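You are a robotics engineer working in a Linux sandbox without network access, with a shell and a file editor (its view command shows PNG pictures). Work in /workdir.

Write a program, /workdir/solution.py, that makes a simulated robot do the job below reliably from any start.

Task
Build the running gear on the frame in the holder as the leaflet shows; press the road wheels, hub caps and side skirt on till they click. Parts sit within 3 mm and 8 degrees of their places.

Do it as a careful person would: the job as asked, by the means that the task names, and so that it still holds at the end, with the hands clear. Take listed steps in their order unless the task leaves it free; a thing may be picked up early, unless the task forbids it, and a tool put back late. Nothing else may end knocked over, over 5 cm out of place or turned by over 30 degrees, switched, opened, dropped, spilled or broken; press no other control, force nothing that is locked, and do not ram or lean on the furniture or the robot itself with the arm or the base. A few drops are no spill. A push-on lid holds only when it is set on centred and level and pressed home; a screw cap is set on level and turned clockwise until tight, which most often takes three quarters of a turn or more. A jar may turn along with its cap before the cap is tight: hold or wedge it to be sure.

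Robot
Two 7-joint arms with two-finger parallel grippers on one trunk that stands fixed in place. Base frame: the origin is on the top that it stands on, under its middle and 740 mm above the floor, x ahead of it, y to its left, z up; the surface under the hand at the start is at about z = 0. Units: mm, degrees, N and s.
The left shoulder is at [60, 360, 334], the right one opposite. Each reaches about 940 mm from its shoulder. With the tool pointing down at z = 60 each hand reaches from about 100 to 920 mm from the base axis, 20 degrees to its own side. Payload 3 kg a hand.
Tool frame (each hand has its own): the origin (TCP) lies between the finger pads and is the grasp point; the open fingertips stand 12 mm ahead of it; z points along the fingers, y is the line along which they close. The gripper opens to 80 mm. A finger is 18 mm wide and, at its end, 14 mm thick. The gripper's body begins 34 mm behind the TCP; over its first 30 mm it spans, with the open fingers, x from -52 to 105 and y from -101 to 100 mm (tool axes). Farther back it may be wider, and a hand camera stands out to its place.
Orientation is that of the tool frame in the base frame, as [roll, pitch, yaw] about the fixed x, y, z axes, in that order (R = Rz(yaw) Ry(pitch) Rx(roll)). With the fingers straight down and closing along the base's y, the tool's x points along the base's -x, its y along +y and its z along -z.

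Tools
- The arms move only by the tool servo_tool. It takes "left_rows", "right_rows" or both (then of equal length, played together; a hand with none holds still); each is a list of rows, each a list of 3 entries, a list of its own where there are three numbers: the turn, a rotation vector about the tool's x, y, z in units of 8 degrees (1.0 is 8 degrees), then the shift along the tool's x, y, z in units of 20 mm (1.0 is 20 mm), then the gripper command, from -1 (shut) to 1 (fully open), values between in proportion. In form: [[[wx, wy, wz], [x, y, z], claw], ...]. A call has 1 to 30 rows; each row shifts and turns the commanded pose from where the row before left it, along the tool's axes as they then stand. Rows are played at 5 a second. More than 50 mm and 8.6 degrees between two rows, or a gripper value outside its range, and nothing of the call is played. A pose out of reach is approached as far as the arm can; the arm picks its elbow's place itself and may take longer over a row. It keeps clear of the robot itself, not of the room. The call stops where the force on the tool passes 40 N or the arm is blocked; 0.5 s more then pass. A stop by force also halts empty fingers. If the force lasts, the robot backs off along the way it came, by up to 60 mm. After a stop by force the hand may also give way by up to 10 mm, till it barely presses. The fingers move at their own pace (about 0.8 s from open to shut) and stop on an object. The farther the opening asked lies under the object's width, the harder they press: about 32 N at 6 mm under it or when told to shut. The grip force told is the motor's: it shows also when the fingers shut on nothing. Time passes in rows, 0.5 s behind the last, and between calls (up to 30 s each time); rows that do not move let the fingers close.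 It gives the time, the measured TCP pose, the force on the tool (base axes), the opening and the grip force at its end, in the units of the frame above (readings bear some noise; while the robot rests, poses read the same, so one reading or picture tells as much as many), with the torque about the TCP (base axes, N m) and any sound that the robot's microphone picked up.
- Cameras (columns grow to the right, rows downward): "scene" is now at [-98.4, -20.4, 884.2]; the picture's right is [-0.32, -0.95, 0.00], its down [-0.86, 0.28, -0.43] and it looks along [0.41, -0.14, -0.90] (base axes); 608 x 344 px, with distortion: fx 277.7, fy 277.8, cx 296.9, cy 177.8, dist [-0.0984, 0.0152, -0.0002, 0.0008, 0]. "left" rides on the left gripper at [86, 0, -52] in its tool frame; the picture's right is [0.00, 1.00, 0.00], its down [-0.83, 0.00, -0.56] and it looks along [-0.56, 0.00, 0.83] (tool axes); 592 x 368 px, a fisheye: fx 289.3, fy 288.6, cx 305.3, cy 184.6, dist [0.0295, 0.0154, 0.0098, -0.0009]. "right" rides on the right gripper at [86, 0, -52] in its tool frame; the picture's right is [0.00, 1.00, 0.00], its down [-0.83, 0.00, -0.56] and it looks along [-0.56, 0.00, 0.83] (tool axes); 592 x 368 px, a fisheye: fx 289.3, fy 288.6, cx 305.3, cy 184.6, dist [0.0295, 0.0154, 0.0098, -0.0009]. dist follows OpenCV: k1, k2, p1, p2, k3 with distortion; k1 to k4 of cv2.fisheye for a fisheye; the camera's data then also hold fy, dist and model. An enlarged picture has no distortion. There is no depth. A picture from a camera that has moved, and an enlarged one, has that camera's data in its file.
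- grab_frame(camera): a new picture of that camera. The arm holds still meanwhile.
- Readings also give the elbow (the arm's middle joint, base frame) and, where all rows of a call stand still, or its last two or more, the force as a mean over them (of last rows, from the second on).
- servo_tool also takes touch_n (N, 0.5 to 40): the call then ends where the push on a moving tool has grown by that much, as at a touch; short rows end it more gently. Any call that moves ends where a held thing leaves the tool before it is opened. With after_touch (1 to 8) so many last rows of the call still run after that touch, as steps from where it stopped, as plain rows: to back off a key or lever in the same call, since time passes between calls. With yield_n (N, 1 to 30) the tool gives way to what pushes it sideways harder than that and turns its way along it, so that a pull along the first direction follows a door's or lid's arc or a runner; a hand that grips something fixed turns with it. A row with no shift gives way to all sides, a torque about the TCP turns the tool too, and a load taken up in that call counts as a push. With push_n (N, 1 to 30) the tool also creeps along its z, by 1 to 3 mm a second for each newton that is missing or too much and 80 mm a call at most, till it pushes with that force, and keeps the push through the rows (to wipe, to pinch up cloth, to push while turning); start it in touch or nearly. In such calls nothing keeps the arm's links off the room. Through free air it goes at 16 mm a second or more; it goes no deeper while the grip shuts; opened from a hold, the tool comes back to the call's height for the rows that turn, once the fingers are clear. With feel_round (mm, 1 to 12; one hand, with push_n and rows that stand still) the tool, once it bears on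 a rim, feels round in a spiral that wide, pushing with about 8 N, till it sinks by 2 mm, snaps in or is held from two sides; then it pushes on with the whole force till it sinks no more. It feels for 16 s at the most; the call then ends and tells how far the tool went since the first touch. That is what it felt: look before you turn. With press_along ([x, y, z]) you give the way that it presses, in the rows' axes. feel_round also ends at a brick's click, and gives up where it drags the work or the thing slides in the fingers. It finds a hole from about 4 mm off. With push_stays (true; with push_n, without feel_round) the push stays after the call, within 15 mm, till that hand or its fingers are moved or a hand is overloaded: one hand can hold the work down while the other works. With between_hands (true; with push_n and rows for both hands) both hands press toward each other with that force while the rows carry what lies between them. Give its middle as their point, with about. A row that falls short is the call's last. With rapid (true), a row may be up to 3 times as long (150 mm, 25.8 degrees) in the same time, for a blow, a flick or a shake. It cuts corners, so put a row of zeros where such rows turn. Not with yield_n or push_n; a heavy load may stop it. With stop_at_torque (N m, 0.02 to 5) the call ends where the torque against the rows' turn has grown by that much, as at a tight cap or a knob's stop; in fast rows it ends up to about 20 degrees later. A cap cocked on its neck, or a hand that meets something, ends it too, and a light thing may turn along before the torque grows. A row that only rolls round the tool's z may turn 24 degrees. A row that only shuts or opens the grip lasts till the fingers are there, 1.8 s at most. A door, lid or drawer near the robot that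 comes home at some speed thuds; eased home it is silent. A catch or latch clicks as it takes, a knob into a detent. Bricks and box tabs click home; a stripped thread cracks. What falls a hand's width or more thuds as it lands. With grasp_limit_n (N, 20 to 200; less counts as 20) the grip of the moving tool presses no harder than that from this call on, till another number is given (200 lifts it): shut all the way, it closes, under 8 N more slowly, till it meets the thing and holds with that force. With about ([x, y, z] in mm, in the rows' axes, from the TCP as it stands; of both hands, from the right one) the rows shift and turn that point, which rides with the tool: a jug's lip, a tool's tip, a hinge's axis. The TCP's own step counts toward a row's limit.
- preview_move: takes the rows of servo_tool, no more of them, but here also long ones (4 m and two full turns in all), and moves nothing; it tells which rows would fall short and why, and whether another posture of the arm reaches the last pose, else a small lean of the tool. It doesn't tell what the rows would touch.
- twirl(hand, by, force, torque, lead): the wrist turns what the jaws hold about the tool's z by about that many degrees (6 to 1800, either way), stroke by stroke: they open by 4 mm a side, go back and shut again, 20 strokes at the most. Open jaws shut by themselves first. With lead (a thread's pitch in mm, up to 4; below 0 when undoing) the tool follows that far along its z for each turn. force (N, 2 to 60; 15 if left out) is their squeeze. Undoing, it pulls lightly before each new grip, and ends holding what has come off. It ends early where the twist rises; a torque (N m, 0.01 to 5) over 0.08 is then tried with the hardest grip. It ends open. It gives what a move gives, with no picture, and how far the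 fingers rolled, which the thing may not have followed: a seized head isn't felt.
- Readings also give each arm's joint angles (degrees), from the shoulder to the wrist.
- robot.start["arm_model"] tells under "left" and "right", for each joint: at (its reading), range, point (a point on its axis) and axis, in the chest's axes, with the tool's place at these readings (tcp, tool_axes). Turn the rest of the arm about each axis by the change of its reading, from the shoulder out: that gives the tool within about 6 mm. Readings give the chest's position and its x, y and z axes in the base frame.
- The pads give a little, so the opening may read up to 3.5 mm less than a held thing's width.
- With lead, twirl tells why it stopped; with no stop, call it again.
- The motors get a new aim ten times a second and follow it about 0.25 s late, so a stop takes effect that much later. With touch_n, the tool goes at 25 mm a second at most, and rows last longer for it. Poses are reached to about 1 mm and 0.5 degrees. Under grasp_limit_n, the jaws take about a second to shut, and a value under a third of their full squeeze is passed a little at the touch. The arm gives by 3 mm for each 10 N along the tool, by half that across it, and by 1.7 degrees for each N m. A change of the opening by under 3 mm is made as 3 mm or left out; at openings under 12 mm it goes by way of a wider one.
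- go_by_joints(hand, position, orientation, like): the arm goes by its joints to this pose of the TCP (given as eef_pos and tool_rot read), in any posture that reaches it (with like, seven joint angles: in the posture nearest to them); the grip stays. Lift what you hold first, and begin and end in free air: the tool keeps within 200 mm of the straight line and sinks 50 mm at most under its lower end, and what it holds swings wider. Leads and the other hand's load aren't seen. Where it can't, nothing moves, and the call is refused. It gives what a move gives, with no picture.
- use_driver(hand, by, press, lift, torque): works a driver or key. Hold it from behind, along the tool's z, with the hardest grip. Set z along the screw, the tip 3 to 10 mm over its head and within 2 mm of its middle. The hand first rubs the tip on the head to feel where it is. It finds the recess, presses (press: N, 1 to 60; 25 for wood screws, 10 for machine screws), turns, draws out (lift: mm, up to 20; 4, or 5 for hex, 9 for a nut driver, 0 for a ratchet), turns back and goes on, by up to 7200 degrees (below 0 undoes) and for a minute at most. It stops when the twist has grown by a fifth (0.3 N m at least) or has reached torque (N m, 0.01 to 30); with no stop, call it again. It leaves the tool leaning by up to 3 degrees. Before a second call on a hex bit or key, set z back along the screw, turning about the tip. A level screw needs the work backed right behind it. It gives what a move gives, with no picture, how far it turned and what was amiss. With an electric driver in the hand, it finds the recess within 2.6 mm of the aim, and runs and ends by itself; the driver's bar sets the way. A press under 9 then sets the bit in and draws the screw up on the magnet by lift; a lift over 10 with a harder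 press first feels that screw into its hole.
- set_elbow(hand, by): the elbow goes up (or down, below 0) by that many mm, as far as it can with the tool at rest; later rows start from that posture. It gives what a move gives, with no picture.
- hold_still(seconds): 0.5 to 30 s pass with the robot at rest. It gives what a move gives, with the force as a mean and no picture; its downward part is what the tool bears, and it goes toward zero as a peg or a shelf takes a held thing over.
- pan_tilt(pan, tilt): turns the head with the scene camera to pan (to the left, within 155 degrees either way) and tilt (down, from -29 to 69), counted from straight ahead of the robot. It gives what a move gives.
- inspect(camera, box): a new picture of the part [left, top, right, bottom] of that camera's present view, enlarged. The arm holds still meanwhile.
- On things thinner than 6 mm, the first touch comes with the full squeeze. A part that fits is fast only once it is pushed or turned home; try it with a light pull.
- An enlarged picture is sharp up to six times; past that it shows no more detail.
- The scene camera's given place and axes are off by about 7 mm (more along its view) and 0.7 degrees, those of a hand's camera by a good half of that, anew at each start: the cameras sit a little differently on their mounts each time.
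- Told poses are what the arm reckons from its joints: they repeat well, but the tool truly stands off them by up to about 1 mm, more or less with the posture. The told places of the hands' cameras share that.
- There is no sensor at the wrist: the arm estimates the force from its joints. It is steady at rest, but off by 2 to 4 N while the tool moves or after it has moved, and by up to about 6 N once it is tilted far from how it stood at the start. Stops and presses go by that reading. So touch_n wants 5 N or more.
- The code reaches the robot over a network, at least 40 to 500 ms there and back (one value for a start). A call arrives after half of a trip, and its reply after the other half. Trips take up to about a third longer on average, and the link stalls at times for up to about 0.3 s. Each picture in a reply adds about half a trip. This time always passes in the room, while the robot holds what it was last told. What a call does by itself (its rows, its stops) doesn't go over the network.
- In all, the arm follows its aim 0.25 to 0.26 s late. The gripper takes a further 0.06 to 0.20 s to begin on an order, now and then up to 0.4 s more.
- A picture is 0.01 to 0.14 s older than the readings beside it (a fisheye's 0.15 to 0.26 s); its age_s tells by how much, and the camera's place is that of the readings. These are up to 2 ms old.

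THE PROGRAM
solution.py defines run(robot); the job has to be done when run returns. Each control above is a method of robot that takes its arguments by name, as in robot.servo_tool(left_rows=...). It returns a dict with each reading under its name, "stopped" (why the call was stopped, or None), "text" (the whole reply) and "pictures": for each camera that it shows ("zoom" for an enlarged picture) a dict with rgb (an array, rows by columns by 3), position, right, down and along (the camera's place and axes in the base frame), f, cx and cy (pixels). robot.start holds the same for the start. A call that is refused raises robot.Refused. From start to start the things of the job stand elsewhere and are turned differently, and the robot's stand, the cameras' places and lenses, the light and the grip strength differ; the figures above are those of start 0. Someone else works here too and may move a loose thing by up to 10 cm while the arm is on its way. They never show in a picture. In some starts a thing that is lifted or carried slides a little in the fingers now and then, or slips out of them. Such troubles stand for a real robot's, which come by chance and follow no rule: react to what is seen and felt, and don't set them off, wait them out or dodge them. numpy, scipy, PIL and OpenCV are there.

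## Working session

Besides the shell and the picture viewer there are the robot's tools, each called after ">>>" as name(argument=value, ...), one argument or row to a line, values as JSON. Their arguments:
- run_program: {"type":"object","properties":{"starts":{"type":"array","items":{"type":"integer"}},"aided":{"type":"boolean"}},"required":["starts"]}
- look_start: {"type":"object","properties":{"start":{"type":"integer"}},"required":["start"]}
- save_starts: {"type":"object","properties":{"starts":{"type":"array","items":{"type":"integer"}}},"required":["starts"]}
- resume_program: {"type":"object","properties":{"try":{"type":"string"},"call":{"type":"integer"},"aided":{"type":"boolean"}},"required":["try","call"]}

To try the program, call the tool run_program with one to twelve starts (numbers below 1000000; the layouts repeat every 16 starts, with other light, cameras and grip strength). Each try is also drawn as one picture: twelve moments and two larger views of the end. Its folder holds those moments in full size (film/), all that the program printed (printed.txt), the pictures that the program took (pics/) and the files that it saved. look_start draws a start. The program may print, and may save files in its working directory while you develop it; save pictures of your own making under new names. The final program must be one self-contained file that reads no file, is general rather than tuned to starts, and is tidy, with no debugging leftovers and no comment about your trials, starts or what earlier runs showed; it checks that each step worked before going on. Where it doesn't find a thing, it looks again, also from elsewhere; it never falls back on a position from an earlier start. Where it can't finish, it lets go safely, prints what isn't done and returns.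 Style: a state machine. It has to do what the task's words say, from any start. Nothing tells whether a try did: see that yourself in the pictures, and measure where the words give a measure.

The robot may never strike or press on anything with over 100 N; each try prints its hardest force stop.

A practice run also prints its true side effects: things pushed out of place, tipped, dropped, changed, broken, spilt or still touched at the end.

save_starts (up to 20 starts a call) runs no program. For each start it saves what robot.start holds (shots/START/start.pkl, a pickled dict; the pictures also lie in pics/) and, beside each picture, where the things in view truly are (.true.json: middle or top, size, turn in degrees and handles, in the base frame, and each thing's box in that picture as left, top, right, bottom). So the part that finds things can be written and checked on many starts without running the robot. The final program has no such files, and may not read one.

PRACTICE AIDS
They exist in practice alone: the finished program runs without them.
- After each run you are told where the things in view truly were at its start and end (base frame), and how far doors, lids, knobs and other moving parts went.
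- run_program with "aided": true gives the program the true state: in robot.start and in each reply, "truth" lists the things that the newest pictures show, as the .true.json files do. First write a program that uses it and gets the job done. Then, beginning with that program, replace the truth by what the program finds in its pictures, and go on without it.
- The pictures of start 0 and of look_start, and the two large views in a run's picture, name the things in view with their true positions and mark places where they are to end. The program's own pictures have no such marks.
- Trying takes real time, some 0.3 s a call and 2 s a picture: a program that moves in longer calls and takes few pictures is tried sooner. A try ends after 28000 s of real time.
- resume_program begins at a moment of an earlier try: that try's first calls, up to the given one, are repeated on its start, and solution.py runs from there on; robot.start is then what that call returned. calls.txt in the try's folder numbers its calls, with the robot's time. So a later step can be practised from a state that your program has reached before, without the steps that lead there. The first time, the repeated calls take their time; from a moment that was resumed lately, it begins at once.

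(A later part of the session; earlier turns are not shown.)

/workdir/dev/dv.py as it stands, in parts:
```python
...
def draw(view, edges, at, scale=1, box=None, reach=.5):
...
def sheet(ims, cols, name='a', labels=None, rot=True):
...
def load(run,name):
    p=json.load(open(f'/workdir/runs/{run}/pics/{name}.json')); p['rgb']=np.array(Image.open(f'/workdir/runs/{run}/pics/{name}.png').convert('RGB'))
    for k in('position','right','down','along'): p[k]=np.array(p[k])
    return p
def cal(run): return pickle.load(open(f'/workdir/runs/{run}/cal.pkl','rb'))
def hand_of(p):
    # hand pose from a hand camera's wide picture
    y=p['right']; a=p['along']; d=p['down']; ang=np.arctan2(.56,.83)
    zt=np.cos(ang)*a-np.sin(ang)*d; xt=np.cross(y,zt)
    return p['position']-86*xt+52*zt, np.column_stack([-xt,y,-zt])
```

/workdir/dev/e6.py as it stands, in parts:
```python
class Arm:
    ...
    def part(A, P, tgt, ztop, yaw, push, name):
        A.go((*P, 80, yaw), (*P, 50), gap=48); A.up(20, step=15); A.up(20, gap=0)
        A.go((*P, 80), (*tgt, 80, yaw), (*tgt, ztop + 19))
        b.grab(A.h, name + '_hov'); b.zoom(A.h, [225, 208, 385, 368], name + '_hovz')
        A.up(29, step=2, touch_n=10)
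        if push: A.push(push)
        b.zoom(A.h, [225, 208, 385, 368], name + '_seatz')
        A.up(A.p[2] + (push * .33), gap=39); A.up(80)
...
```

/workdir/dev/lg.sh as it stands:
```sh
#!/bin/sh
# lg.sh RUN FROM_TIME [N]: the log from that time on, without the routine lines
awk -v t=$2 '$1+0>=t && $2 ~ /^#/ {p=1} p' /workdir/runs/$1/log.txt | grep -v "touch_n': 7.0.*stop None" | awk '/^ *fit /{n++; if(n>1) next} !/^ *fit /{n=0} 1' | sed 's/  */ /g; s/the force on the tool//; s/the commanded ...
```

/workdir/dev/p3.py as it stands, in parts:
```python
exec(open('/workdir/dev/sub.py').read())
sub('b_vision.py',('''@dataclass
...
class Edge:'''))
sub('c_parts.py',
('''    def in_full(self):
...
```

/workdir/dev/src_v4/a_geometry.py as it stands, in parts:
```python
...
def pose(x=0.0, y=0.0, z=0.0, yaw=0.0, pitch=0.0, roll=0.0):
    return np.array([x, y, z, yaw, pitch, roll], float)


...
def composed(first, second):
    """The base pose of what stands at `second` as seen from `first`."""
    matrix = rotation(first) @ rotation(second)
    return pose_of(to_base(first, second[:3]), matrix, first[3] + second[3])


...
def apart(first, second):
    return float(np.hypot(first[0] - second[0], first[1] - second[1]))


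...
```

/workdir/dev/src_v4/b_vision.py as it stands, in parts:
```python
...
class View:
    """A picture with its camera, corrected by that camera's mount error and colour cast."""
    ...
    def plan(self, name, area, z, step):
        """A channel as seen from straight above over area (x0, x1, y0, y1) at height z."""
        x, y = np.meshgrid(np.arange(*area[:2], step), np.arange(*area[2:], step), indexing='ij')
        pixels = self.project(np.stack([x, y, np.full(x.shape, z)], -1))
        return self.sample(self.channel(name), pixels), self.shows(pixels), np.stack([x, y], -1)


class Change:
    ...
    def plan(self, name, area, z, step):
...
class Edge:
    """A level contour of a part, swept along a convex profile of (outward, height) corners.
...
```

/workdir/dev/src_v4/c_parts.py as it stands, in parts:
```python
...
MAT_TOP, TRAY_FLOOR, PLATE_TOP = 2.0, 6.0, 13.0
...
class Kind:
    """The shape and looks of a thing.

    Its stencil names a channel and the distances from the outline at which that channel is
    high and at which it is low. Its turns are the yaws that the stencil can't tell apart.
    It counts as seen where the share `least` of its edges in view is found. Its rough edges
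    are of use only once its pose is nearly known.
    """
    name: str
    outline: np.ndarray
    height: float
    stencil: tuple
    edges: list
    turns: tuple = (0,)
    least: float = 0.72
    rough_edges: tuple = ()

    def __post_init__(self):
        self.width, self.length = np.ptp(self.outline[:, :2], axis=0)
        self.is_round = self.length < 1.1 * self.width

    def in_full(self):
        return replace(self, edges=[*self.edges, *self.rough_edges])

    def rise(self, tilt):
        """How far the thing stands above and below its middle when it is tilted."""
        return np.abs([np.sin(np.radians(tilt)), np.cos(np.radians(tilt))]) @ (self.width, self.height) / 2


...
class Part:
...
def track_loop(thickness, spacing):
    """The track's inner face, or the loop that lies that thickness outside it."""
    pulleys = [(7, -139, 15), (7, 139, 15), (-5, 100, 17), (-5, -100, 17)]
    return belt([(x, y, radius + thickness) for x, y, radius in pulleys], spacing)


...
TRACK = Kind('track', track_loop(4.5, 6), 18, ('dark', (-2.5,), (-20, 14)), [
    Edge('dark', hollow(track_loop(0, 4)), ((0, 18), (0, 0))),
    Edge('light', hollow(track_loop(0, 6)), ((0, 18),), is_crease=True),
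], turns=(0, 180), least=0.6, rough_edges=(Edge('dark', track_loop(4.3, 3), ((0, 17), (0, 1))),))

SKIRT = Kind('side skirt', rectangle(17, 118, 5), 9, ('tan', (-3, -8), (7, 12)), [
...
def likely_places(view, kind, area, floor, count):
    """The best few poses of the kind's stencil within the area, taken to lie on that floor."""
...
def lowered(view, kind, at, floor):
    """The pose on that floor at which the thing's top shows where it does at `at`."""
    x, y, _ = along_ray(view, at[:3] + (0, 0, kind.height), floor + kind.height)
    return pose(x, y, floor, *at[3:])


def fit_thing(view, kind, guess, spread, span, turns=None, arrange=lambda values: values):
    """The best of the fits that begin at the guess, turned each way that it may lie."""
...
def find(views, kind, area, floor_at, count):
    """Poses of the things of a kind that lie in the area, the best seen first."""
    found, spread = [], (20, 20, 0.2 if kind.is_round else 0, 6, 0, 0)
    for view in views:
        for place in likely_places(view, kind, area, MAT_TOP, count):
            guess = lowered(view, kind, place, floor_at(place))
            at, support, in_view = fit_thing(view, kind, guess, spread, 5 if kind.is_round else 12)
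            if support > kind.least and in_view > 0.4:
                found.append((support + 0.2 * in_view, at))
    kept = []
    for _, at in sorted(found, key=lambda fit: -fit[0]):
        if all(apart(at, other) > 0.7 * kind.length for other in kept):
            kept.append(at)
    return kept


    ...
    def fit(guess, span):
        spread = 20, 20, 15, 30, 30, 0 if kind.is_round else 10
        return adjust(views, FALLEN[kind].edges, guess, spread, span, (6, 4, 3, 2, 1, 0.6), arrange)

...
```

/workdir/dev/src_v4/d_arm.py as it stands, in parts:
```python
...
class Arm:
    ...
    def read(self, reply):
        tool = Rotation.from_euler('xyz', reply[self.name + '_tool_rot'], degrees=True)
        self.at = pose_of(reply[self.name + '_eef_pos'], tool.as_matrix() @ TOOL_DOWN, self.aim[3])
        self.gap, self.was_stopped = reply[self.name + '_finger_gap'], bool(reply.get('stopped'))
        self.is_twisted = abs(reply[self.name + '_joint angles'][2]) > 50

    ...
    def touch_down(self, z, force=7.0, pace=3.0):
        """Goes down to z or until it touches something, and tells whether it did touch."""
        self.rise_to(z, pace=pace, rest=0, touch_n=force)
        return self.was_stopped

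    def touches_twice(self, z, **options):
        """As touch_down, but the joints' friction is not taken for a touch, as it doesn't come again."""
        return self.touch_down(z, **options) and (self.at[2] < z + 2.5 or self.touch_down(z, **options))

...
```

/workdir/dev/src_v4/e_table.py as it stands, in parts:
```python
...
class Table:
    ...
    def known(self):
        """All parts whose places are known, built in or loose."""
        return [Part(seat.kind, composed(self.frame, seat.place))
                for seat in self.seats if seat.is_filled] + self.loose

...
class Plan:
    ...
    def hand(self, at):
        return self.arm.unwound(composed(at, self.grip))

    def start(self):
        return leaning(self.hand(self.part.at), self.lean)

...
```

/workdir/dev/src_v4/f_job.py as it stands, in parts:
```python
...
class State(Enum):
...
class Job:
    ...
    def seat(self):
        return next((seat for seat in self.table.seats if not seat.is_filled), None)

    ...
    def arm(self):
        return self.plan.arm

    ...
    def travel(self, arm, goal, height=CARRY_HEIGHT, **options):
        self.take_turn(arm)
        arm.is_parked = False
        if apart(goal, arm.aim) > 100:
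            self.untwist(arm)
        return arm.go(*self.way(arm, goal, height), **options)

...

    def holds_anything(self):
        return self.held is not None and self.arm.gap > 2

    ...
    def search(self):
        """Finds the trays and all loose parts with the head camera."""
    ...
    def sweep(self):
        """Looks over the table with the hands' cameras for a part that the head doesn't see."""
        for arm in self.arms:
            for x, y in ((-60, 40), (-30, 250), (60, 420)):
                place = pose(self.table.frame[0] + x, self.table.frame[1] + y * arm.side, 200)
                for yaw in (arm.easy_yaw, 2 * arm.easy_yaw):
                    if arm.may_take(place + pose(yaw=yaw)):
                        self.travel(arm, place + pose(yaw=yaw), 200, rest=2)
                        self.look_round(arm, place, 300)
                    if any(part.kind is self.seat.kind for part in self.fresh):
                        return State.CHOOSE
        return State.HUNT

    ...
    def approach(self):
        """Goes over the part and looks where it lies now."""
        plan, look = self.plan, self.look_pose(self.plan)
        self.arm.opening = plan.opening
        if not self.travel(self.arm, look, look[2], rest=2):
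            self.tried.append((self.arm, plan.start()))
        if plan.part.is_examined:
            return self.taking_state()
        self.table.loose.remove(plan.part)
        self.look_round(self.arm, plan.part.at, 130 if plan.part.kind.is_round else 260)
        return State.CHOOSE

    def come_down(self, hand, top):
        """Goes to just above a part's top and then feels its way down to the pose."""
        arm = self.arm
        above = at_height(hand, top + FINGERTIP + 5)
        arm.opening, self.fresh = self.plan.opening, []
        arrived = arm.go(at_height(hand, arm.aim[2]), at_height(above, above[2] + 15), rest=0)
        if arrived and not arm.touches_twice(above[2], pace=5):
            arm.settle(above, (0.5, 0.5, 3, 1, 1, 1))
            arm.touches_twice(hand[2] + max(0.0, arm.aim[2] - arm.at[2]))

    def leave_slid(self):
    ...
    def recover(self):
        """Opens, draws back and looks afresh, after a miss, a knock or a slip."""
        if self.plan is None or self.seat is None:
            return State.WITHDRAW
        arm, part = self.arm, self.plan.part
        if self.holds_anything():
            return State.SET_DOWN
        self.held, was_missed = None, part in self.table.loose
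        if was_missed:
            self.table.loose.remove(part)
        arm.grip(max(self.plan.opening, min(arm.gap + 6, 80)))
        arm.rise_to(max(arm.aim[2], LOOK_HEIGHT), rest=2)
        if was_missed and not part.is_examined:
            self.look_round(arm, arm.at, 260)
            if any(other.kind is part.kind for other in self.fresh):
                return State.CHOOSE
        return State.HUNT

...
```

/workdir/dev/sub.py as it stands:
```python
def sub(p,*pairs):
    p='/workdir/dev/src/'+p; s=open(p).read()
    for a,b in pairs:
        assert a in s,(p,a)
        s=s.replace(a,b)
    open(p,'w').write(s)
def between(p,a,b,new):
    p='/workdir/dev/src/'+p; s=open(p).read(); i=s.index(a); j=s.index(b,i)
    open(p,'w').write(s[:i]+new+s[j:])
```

```bash
cd /workdir && sh dev/lg.sh 040_start1607 365 52 | cut -c1-175 | sed 's/stop row [0-9]* (left hand):  changed by as much as was asked.*/TOUCH/; s/heard None//'
```

```text
 368.4 #251-256 grasp -> RECOVER at [ 258.7 -320.9 23.7 -150.3 -0.1 0.4] gap 30.8 tw 0
 370.9 #256-259 recover -> CHOOSE hub [ 258.4 -321. 5.9]
 370.9 #259-260 choose -> GRASP rear hub cap SEAT left part [ 258.4 -321. 5.9 0. ] start [ 258.4 -321. 20.4 -180. 0. 0. ] open 31 room 14.4 end [381. -99.1 46. -90. 0. 0. ] ti
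 376.9 #260-264 grasp -> RECOVER at [ 258.3 -321. 23.9 -180.3 0.1 0.3] gap 30.8 tw 0
 379.4 #264-267 recover -> CHOOSE hub [ 258.4 -321.5 5.9]
 379.4 #267-268 choose -> GRASP rear hub cap SEAT left part [ 258.4 -321.5 5.9 0. ] start [ 258.4 -321.5 20.4 -210. 0. 0. ] open 31 room 12.5 end [381. -99.1 46. -90. 0. 0. ] 
 389.4 #268-276 grasp -> RECOVER at [ 257.8 -321.9 23.2 -210.2 0.2 0.3] gap 30.8 tw 0
 391.9 #276-279 recover -> CHOOSE hub [ 258.5 -321.6 5.9]
 391.9 #279-280 choose -> APPROACH rear hub cap SEAT left part [ 258.5 -321.6 5.9 0. ] start [ 258.5 -321.6 20.4 -30. 0. 0. ] open 31 room 12.4 end [381. -99.1 46. -90. 0. 0. 
 400.4 #280-283 approach -> CHOOSE hub [ 257.6 -321.3 5.9]
 400.4 #283-284 choose -> GRASP rear hub cap SEAT left part [ 257.6 -321.3 5.9 0. ] start [ 257.6 -321.3 20.4 -30. 0. 0. ] open 31 room 12.3 end [381. -99.1 46. -90. 0. 0. ] t
 405.5 #284-288 grasp -> RECOVER at [ 257.5 -320.6 23.3 -30.1 -0.1 -0.2] gap 30.8 tw 0
 408.0 #288-291 recover -> CHOOSE hub [ 258. -321.3 5.9]
 408.0 #291-292 choose -> GRASP rear hub cap SEAT left part [ 258. -321.3 5.9 0. ] start [ 258. -321.3 20.4 -30. 0. 0. ] open 31 room 12.4 end [381. -99.1 46. -90. 0. 0. ] til
 413.4 #292-296 grasp -> RECOVER at [ 257.8 -321.4 23.6 -30.1 -0.1 -0.2] gap 30.8 tw 0
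 416.0 #296-299 recover -> CHOOSE hub [ 258. -321.1 5.9]
 416.0 #299-300 choose -> APPROACH rear hub cap SEAT left part [ 258. -321.1 5.9 0. ] start [ 258. -321.1 20.4 -120. 0. 0. ] open 31 room 8.1 end [381. -99.1 46. -90. 0. 0. ] 
 421.5 #300-302 approach -> CHOOSE hub [ 258.2 -321. 5.9]
 421.5 #302-303 choose -> GRASP rear hub cap SEAT left part [ 258.2 -321. 5.9 0. ] start [ 258.2 -321. 20.4 -120. 0. 0. ] open 31 room 8.2 end [381. -99.1 46. -90. 0. 0. ] til
 426.5 #303-307 grasp -> RECOVER at [ 257.4 -321.3 23.6 -120.1 0. -0. ] gap 30.8 tw 0
 429.1 #307-310 recover -> CHOOSE hub [ 258.5 -321.2 5.9]
 429.1 #310-311 choose -> GRASP rear hub cap SEAT left part [ 258.5 -321.2 5.9 0. ] start [ 258.5 -321.2 20.4 -150. 0. 0. ] open 31 room 12.7 end [381. -99.1 46. -90. 0. 0. ] 
 435.1 #311-315 grasp -> RECOVER at [ 258.1 -321.5 23.3 -150.1 0.1 0.2] gap 30.8 tw 0
 437.6 #315-318 recover -> CHOOSE hub [ 258.2 -321.3 5.9]
 437.6 #318-319 choose -> GRASP rear hub cap SEAT left part [ 258.2 -321.3 5.9 0. ] start [ 258.2 -321.3 20.4 -180. 0. 0. ] open 31 room 14.2 end [381. -99.1 46. -90. 0. 0. ] 
 447.6 #319-327 grasp -> RECOVER at [ 257.5 -321. 23.5 -179.9 0.1 0.2] gap 30.8 tw 0
 450.0 #327-330 recover -> CHOOSE hub [ 258.5 -321.3 5.9]
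 450.0 #330-331 choose -> GRASP rear hub cap SEAT left part [ 258.5 -321.3 5.9 0. ] start [ 258.5 -321.3 20.4 -210. 0. 0. ] open 31 room 12.6 end [381. -99.1 46. -90. 0. 0. ] 
 456.0 #331-335 grasp -> RECOVER at [ 258.7 -321. 23.6 -210. 0.2 0.2] gap 30.8 tw 0
 458.6 #335-338 recover -> CHOOSE hub [ 258.4 -321.5 5.9]
 458.6 #338-339 choose -> GRASP rear hub cap SEAT left part [ 258.4 -321.5 5.9 0. ] start [ 258.4 -321.5 20.4 -180. 0. 0. ] open 31 room 14.1 end [381. -99.1 46. -90. 0. 0. ] 
 466.5 #339-345 grasp -> CARRY at [ 258.4 -322. 23. -180. 0. 0.2] gap 13.6 tw 0 part-seat [-124.2 -223.3 -25.6]
 470.9 #345-346 carry -> ALIGN at [379.7 -98.2 66.4 -90.1 -0.2 -0.1] gap 13.6 tw 0 part-seat [-2.9 0.5 17.8]
 fit hub cap guess [ 0. 0. -17.1 -180. 0. 0. ] -> [0.6, 0.52, -17.08, -180.0, -2.63, 0.0] sup 0.87 inview 1.00
 474.4 #346-350 align -> INSERT at [381.8 -98.8 56.4 -90.1 2.3 -0.1] gap 13.6 tw 0 part-seat [-0.3 0. 7.8]
 #351 {'touch_n': 9} pos [382.2 -99.1 50.4] F [-1.2 -0.1 1.6] gap 13.6  stop None
 475.6 #350-351 insert -> PRESS at [382.2 -99.1 50.4 -90.1 2.4 -0.1] gap 13.6 tw 0 part-seat [ 0.1 -0.2 1.8]
 #352 {'push_n': 16} pos [382.4 -99.3 49. ] F [-4.3 4.3 16.9] gap 13.6 heard snap stop None
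 478.8 #351-353 press -> RELEASE at [382.5 -99.3 49. -90. 2.3 0.1] gap 13.6 tw 0 part-seat [ 0.5 -0.5 0.4]
 482.2 #353-356 release -> CHECK at [381.5 -98.1 84.5 -90. 2.3 0.1] gap 22.8 tw 0
 fit hub cap guess [382.6 -98.8 31.5 0.1 0. 0. ] -> [382.21, -98.86, 31.52, 0.07, 0.0, 0.0] sup 1.00 inview 1.00
 482.2 #356-357 check -> CHOOSE at [381.5 -98.1 84.5 -90. 2.3 0.1] gap 22.8 tw 0
 482.2 #357-358 choose -> APPROACH track SEAT left part [238.1 -9. 2. 194.4] start [ 252. -63.3 16.5 -255.6 0. 0. ] open 69 room 15.5 end [373.9 95.9 28.5 -90. 0. 0. ] tilt 0>
 488.7 #358-360 approach -> CHOOSE 
 499.2 #360-362 choose -> SEARCH track SEAT left part [238.1 -9. 2. 194.4] start [ 252. -63.3 16.5 -255.6 0. 0. ] open 69 room 15.5 end [373.9 95.9 28.5 -90. 0. 0. ] tilt 0>0
 503.0 #362-367 search -> CHOOSE trac[237.9 -9.2 2. 194.3] side[483.7 38.8 2. 6.6]
 503.0 #367-368 choose -> APPROACH track SEAT left part [237.9 -9.2 2. 194.3] start [ 251.8 -63.5 16.5 -255.7 0. 0. ] open 69 room 15.5 end [373.9 95.9 28.5 -90. 0. 0. ] tilt 
 518.9 #368-370 approach -> CHOOSE trac[242.5 -21.5 2. 194.4]
 518.9 #370-371 choose -> GRASP track SEAT left part [242.5 -21.5 2. 194.4] start [ 256.4 -75.7 16.5 -255.6 0. 0. ] open 69 room 15.5 end [373.9 95.9 28.5 -90. 0. 0. ] tilt 0>
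 526.7 #371-375 grasp -> CARRY at [ 256.3 -75.6 16.3 -255.7 0. 0.1] gap 52.8 tw 0 part-seat [-132.9 -61.6 -12. ]
 533.4 #375-376 carry -> ALIGN at [253.5 96.3 82.5 -89.9 0. 0.1] gap 52.8 tw 0 part-seat [-121.8 0.1 54.2]
 fit track guess [ 56. 0. -14.3 90. 0. 0. ] -> [67.87, 0.57, -13.47, 90.1, 0.41, 0.0] sup 0.75 inview 0.43
```

```bash
cd /workdir && grep -E "^ +#(25[2-6]|26[0-4]|269|27[0-6]|34[0-5]) " runs/040_start1607/log.txt | sed 's/  */ /g' | cut -c1-125; python3 - <<'E'
import re,glob,numpy as np
rows=[]
for f in glob.glob('/workdir/runs/03[5-8]_*/log.txt')+glob.glob('/workdir/runs/025_*/log.txt'):
    st=None; last=''
    for l in open(f):
        m=re.search(r'choose -> GRASP (.*?) (SEAT|STAGE) (left|right) part .* start \[([^\]]*)\]',l)
        if m: st=(m.group(1),m.group(3),np.array(m.group(4).split(),float))
        elif 'choose ->' in l: st=None
        if 'touch_n' in l: last=l
        m=re.search(r'grasp -> (\w+) at \[([^\]]*)\]',l)
        if m and st:
            at=np.array(m.group(2).split(),float); s=1 if st[1]=='left' else -1
            rows.append((np.hypot(at[0]-60,at[1]-360*s),at[2]-st[2][2],m.group(1)=='CARRY','stop None' not in last))
r=np.array(rows,float); print(len(r))
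for a,b in ((0,300),(300,400),(400,500),(500,600),(600,700),(700,900)):
    q=r[(r[:,0]>=a)&(r[:,0]<b)&(r[:,1]<8)]
    print(a,b,len(q),'dz pct',np.round(np.percentile(q[:,1],(0,10,50,90,100)),1),'ok',q[:,2].mean().round(2),'touch',q[:,3].mean().round(2))
E
```

```text
 #253 {'touch_n': 7.0} pos [ 256.5 -319.9 36.9] F [-2. -0.6 2.5] gap 30.8 heard None stop None
 #256 {'touch_n': 7.0} pos [ 258.7 -320.9 23.7] F [-1. -0.9 0.5] gap 30.8 heard None stop None
 #262 {'touch_n': 7.0} pos [ 256.3 -319.9 37.1] F [-0.9 -1.6 -0.4] gap 30.8 heard None stop None
 #264 {'touch_n': 7.0} pos [ 258.3 -321. 23.9] F [-1.3 -1.1 1.4] gap 30.8 heard None stop None
 #270 {'touch_n': 7.0} pos [ 257.3 -319.7 36.8] F [-2.1 -1.1 0.7] gap 30.8 heard None stop None
 #276 {'touch_n': 7.0} pos [ 257.8 -321.9 23.2] F [-0.8 -1. 2. ] gap 30.8 heard None stop None
 #341 {'touch_n': 7.0} pos [ 256.3 -319.8 37.2] F [-0.5 -0.7 2. ] gap 30.8 heard None stop None
 #344 {'touch_n': 7.0} pos [ 258.4 -322. 22.9] F [-1.8 -1.4 1.3] gap 30.8 heard None stop None
466
0 300 34 dz pct [-0.4 -0.2  0.3  0.9  1.4] ok 1.0 touch 0.0
300 400 169 dz pct [-0.7 -0.3  0.1  0.7  2.5] ok 0.99 touch 0.0
400 500 90 dz pct [-0.5 -0.3  0.2  0.9  1.6] ok 0.99 touch 0.01
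500 600 37 dz pct [-0.5 -0.2  0.3  1.3  6.2] ok 0.95 touch 0.11
600 700 66 dz pct [-0.7 -0.3  0.3  1.   2.2] ok 1.0 touch 0.0
700 900 69 dz pct [-0.9 -0.3  0.5  1.5  2.6] ok 0.99 touch 0.0
```

```bash
cd /workdir && python3 - <<'E'
exec(open('dev/sub.py').read())
sub('f_job.py',
("""            arm.touches_twice(hand[2] + max(0.0, arm.aim[2] - arm.at[2]))
""","""            touched = arm.touches_twice(hand[2] + max(0.0, arm.aim[2] - arm.at[2]))
            if not touched and arm.at[2] > hand[2] + 1.5:
                arm.touch_down(arm.aim[2] - (arm.at[2] - hand[2]))
"""))
E
ls runs/040_start1607/pics | grep png | tail -12 | tr '\n' ' '; cat > dev/t50.py <<'E'
exec(open('/workdir/dev/dv.py').read())
run='040_start1607'; C=cal(run)
names=[os.path.basename(f)[:-4] for f in sorted(glob.glob(f'/workdir/runs/{run}/pics/*_left.png'))][-3:-1]
ims=[]
for n in names:
    v=View(load(run,n),C['left'][1],C['left'][2])
    true=pose(238,-9,2,194.3)
    at,sup,inv=fit_thing(v,TRACK,true,(20,20,0,6,0,0),12,[0]); print(n,'from truth',at,sup,inv)
    for p in likely_places(v,TRACK,(-22,498,-269,251),MAT_TOP,3):
        print('  place',p,fit_thing(v,TRACK,p,(20,20,0,6,0,0),12))
    ims.append(draw(v,TRACK.edges,at))
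sheet(ims,2)
E
OMP_NUM_THREADS=1 python3 dev/t50.py
```

```text
410_zoom.png 413_left.png 421_left.png 432_zoom.png 433_zoom.png 434_zoom.png 435_zoom.png 439_right.png 454_right.png 464_right.png 481_zoom.png 482_zoom.png 402_left from truth [239.37  -8.35   2.   194.48   0.     0.  ] 0.7445658 0.6485623003194888
  place [248. -29.   2. 195.   0.   0.] (array([241.13,  -8.42,   2.  , 195.62,   0.  ,   0.  ]), np.float32(0.5111342), 0.645367412140575)
  place [386. -17.   2. 183.   0.   0.] (array([400.29,  -1.08,   2.  , 182.68,   0.  ,   0.  ]), np.float32(0.25438246), 0.7156549520766773)
  place [338.   1.   2.   0.   0.   0.] (array([348.92, -15.93,   2.  , 180.08,   0.  ,   0.  ]), np.float32(0.39041397), 0.6964856230031949)
413_left from truth [239.24  -8.91   2.   194.4    0.     0.  ] 0.8200605 0.6485623003194888
  place [245. -26.   2. 195.   0.   0.] (array([239.25,  -8.94,   2.  , 194.4 ,   0.  ,   0.  ]), np.float32(0.82581913), 0.6485623003194888)
  place [386. -17.   2. 183.   0.   0.] (array([399.79,  -1.97,   2.  , 182.87,   0.  ,   0.  ]), np.float32(0.24979095), 0.7188498402555911)
  place [338.   1.   2.   0.   0.   0.] (array([348.76, -17.33,   2.  , 180.05,   0.  ,   0.  ]), np.float32(0.4490027), 0.6932907348242812)
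```

View /workdir/pics/a.png

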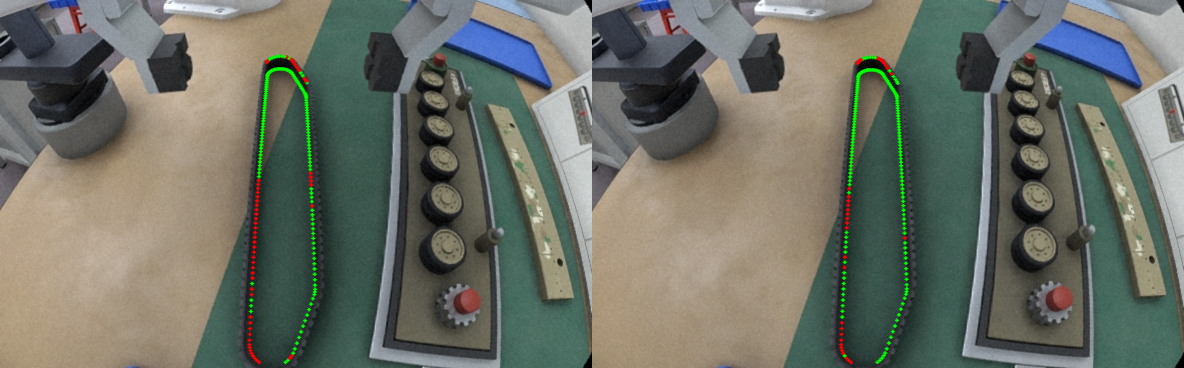

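```bash
cd /workdir && python3 - <<'E'
exec(open('dev/sub.py').read())
sub('c_parts.py',
("""    high and at which it is low. Its turns are the yaws that the stencil can't tell apart.
    It counts as seen where the share `least` of its edges in view is found. Its rough edges
    are of use only once its pose is nearly known.
""","""    high and at which it is low. Its turns are the yaws, and its slides the lengthwise shifts,
    that the stencil can't tell apart. It counts as seen where the share `least` of its edges
    in view is found. Its rough edges are of use only once its pose is nearly known.
"""),
("""    turns: tuple = (0,)
""","""    turns: tuple = (0,)
    slides: tuple = (0,)
"""),
("""], turns=(0, 180), least=0.6, rough_edges=(Edge('dark', track_loop(4.3, 3), ((0, 17), (0, 1))),))
""","""], turns=(0, 180), slides=(0, -16, 16), least=0.6,
    rough_edges=(Edge('dark', track_loop(4.3, 3), ((0, 17), (0, 1))),))
"""),
("""            at, support, in_view = fit_thing(view, kind, guess, spread, 5 if kind.is_round else 12)
""","""            fits = [fit_thing(view, kind, composed(guess, pose(y=slide)), spread, span)
                    for slide in kind.slides]
            at, support, in_view = max(fits, key=lambda fit: fit[1])
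"""),
("""    found, spread = [], (20, 20, 0.2 if kind.is_round else 0, 6, 0, 0)
""","""    found, span = [], 5 if kind.is_round else 12
    spread = 20, 20, 0.2 if kind.is_round else 0, 6, 0, 0
"""))
E
cat > dev/t51.py <<'E'
exec(open('/workdir/dev/dv.py').read())
import re
old=replace(TRACK,slides=(0,))
def run_find(v,kind,area):
    out=[]
    for place in likely_places(v,TRACK,area,MAT_TOP,3):
        g=lowered(v,TRACK,place,MAT_TOP)
        f=max((fit_thing(v,TRACK,composed(g,pose(y=s)),(20,20,0,6,0,0),12) for s in kind.slides),key=lambda f:f[1])
        if f[2]>.4: out.append(f)
    return max(out,key=lambda f:f[1]+.2*f[2],default=(pose(),0,0))
for d in sorted(glob.glob('/workdir/runs/035_*')+glob.glob('/workdir/runs/038_*')+glob.glob('/workdir/runs/040_*')+glob.glob('/workdir/runs/025_*')):
    run=os.path.basename(d); C=cal(run); L=open(d+'/log.txt').read()
    m=re.search(r'APPROACH track \w+ (left|right) part \[([^\]]*)\]',L)
    if not m: continue
    side=m.group(1); at=pose(*map(float,m.group(2).split()))
    res=[]
    for f in sorted(glob.glob(f'{d}/pics/*_{side}.png'))[-9:]:
        p=load(run,os.path.basename(f)[:-4]); h,_=hand_of(p)
        if abs(h[2]-150)>4 or apart(h,at)>75: continue
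        v=View(p,C[side][1],C[side][2]); area=np.repeat(at[:2],2)+260*np.array([-1,1,-1,1])
        a,b=run_find(v,old,area),run_find(v,TRACK,area)
        res.append(f'old {a[1]:.2f}/{apart(a[0],at):.0f} new {b[1]:.2f}/{apart(b[0],at):.0f}')
    print(run[-9:],' | '.join(res[:2]),flush=True)
E
OMP_NUM_THREADS=1 timeout 570 python3 dev/t51.py
```

```text
5_start48 old 0.84/1 new 0.85/1
5_start49 old 0.92/1 new 0.93/1
5_start50 old 0.91/1 new 0.91/1
5_start51 old 0.93/2 new 0.93/2
5_start52 old 0.92/1 new 0.92/1
5_start53 old 0.92/1 new 0.92/2
5_start54 old 0.96/1 new 0.96/1
5_start55 old 0.76/2 new 0.76/2
5_start56 old 0.86/0 new 0.86/0
5_start57 old 0.93/1 new 0.93/1
5_start58 old 0.85/1 new 0.85/1
5_start59 old 0.92/2 new 0.93/2
5_start60 old 0.86/1 new 0.86/1 | old 0.86/1 new 0.86/1
5_start61 old 0.86/1 new 0.87/1
5_start62 old 0.92/1 new 0.92/1
5_start63 old 0.83/2 new 0.83/2 | old 0.81/39 new 0.82/38
5_start64 old 0.90/3 new 0.90/3
5_start65 old 0.94/1 new 0.94/1 | old 0.35/198 new 0.38/201
5_start66 old 0.90/1 new 0.91/1
5_start67 old 0.94/2 new 0.94/2
5_start68 old 0.93/1 new 0.93/1 | old 0.76/96 new 0.76/96
5_start69 old 0.91/1 new 0.91/1
5_start70 old 0.96/2 new 0.96/2
5_start71 old 0.76/1 new 0.76/1
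8_start72 old 0.86/0 new 0.86/0
8_start75 old 0.93/1 new 0.93/1
8_start77 old 0.90/1 new 0.90/1
8_start79 old 0.84/1 new 0.86/1
start1607 old 0.53/3 new 0.75/1 | old 0.82/1 new 0.82/1
```

```bash
cd /workdir && python3 - <<'E'
exec(open('dev/sub.py').read())
sub('f_job.py',
("""        if not self.travel(self.arm, look, look[2], rest=2):
            self.tried.append((self.arm, plan.start()))
        if plan.part.is_examined:
""","""        arrived = self.travel(self.arm, look, look[2], rest=2)
        if plan.part.is_examined:
"""),
("""130 if plan.part.kind.is_round else 260)
        return State.CHOOSE
""","""130 if plan.part.kind.is_round else 260)
        if not (arrived and self.just_saw(plan.part.kind)):
            self.tried.append((self.arm, plan.start()))
        return State.CHOOSE
"""),
("""    def holds_anything(self):
""","""    def just_saw(self, kind):
        return any(part.kind is kind for part in self.fresh)

    def holds_anything(self):
"""),
("if any(part.kind is self.seat.kind for part in self.fresh):","if self.just_saw(self.seat.kind):"),
("if any(other.kind is part.kind for other in self.fresh):","if self.just_saw(part.kind):"),
)
E
sh dev/mk.sh dev/dbg.py
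```

```text
(no output)
```

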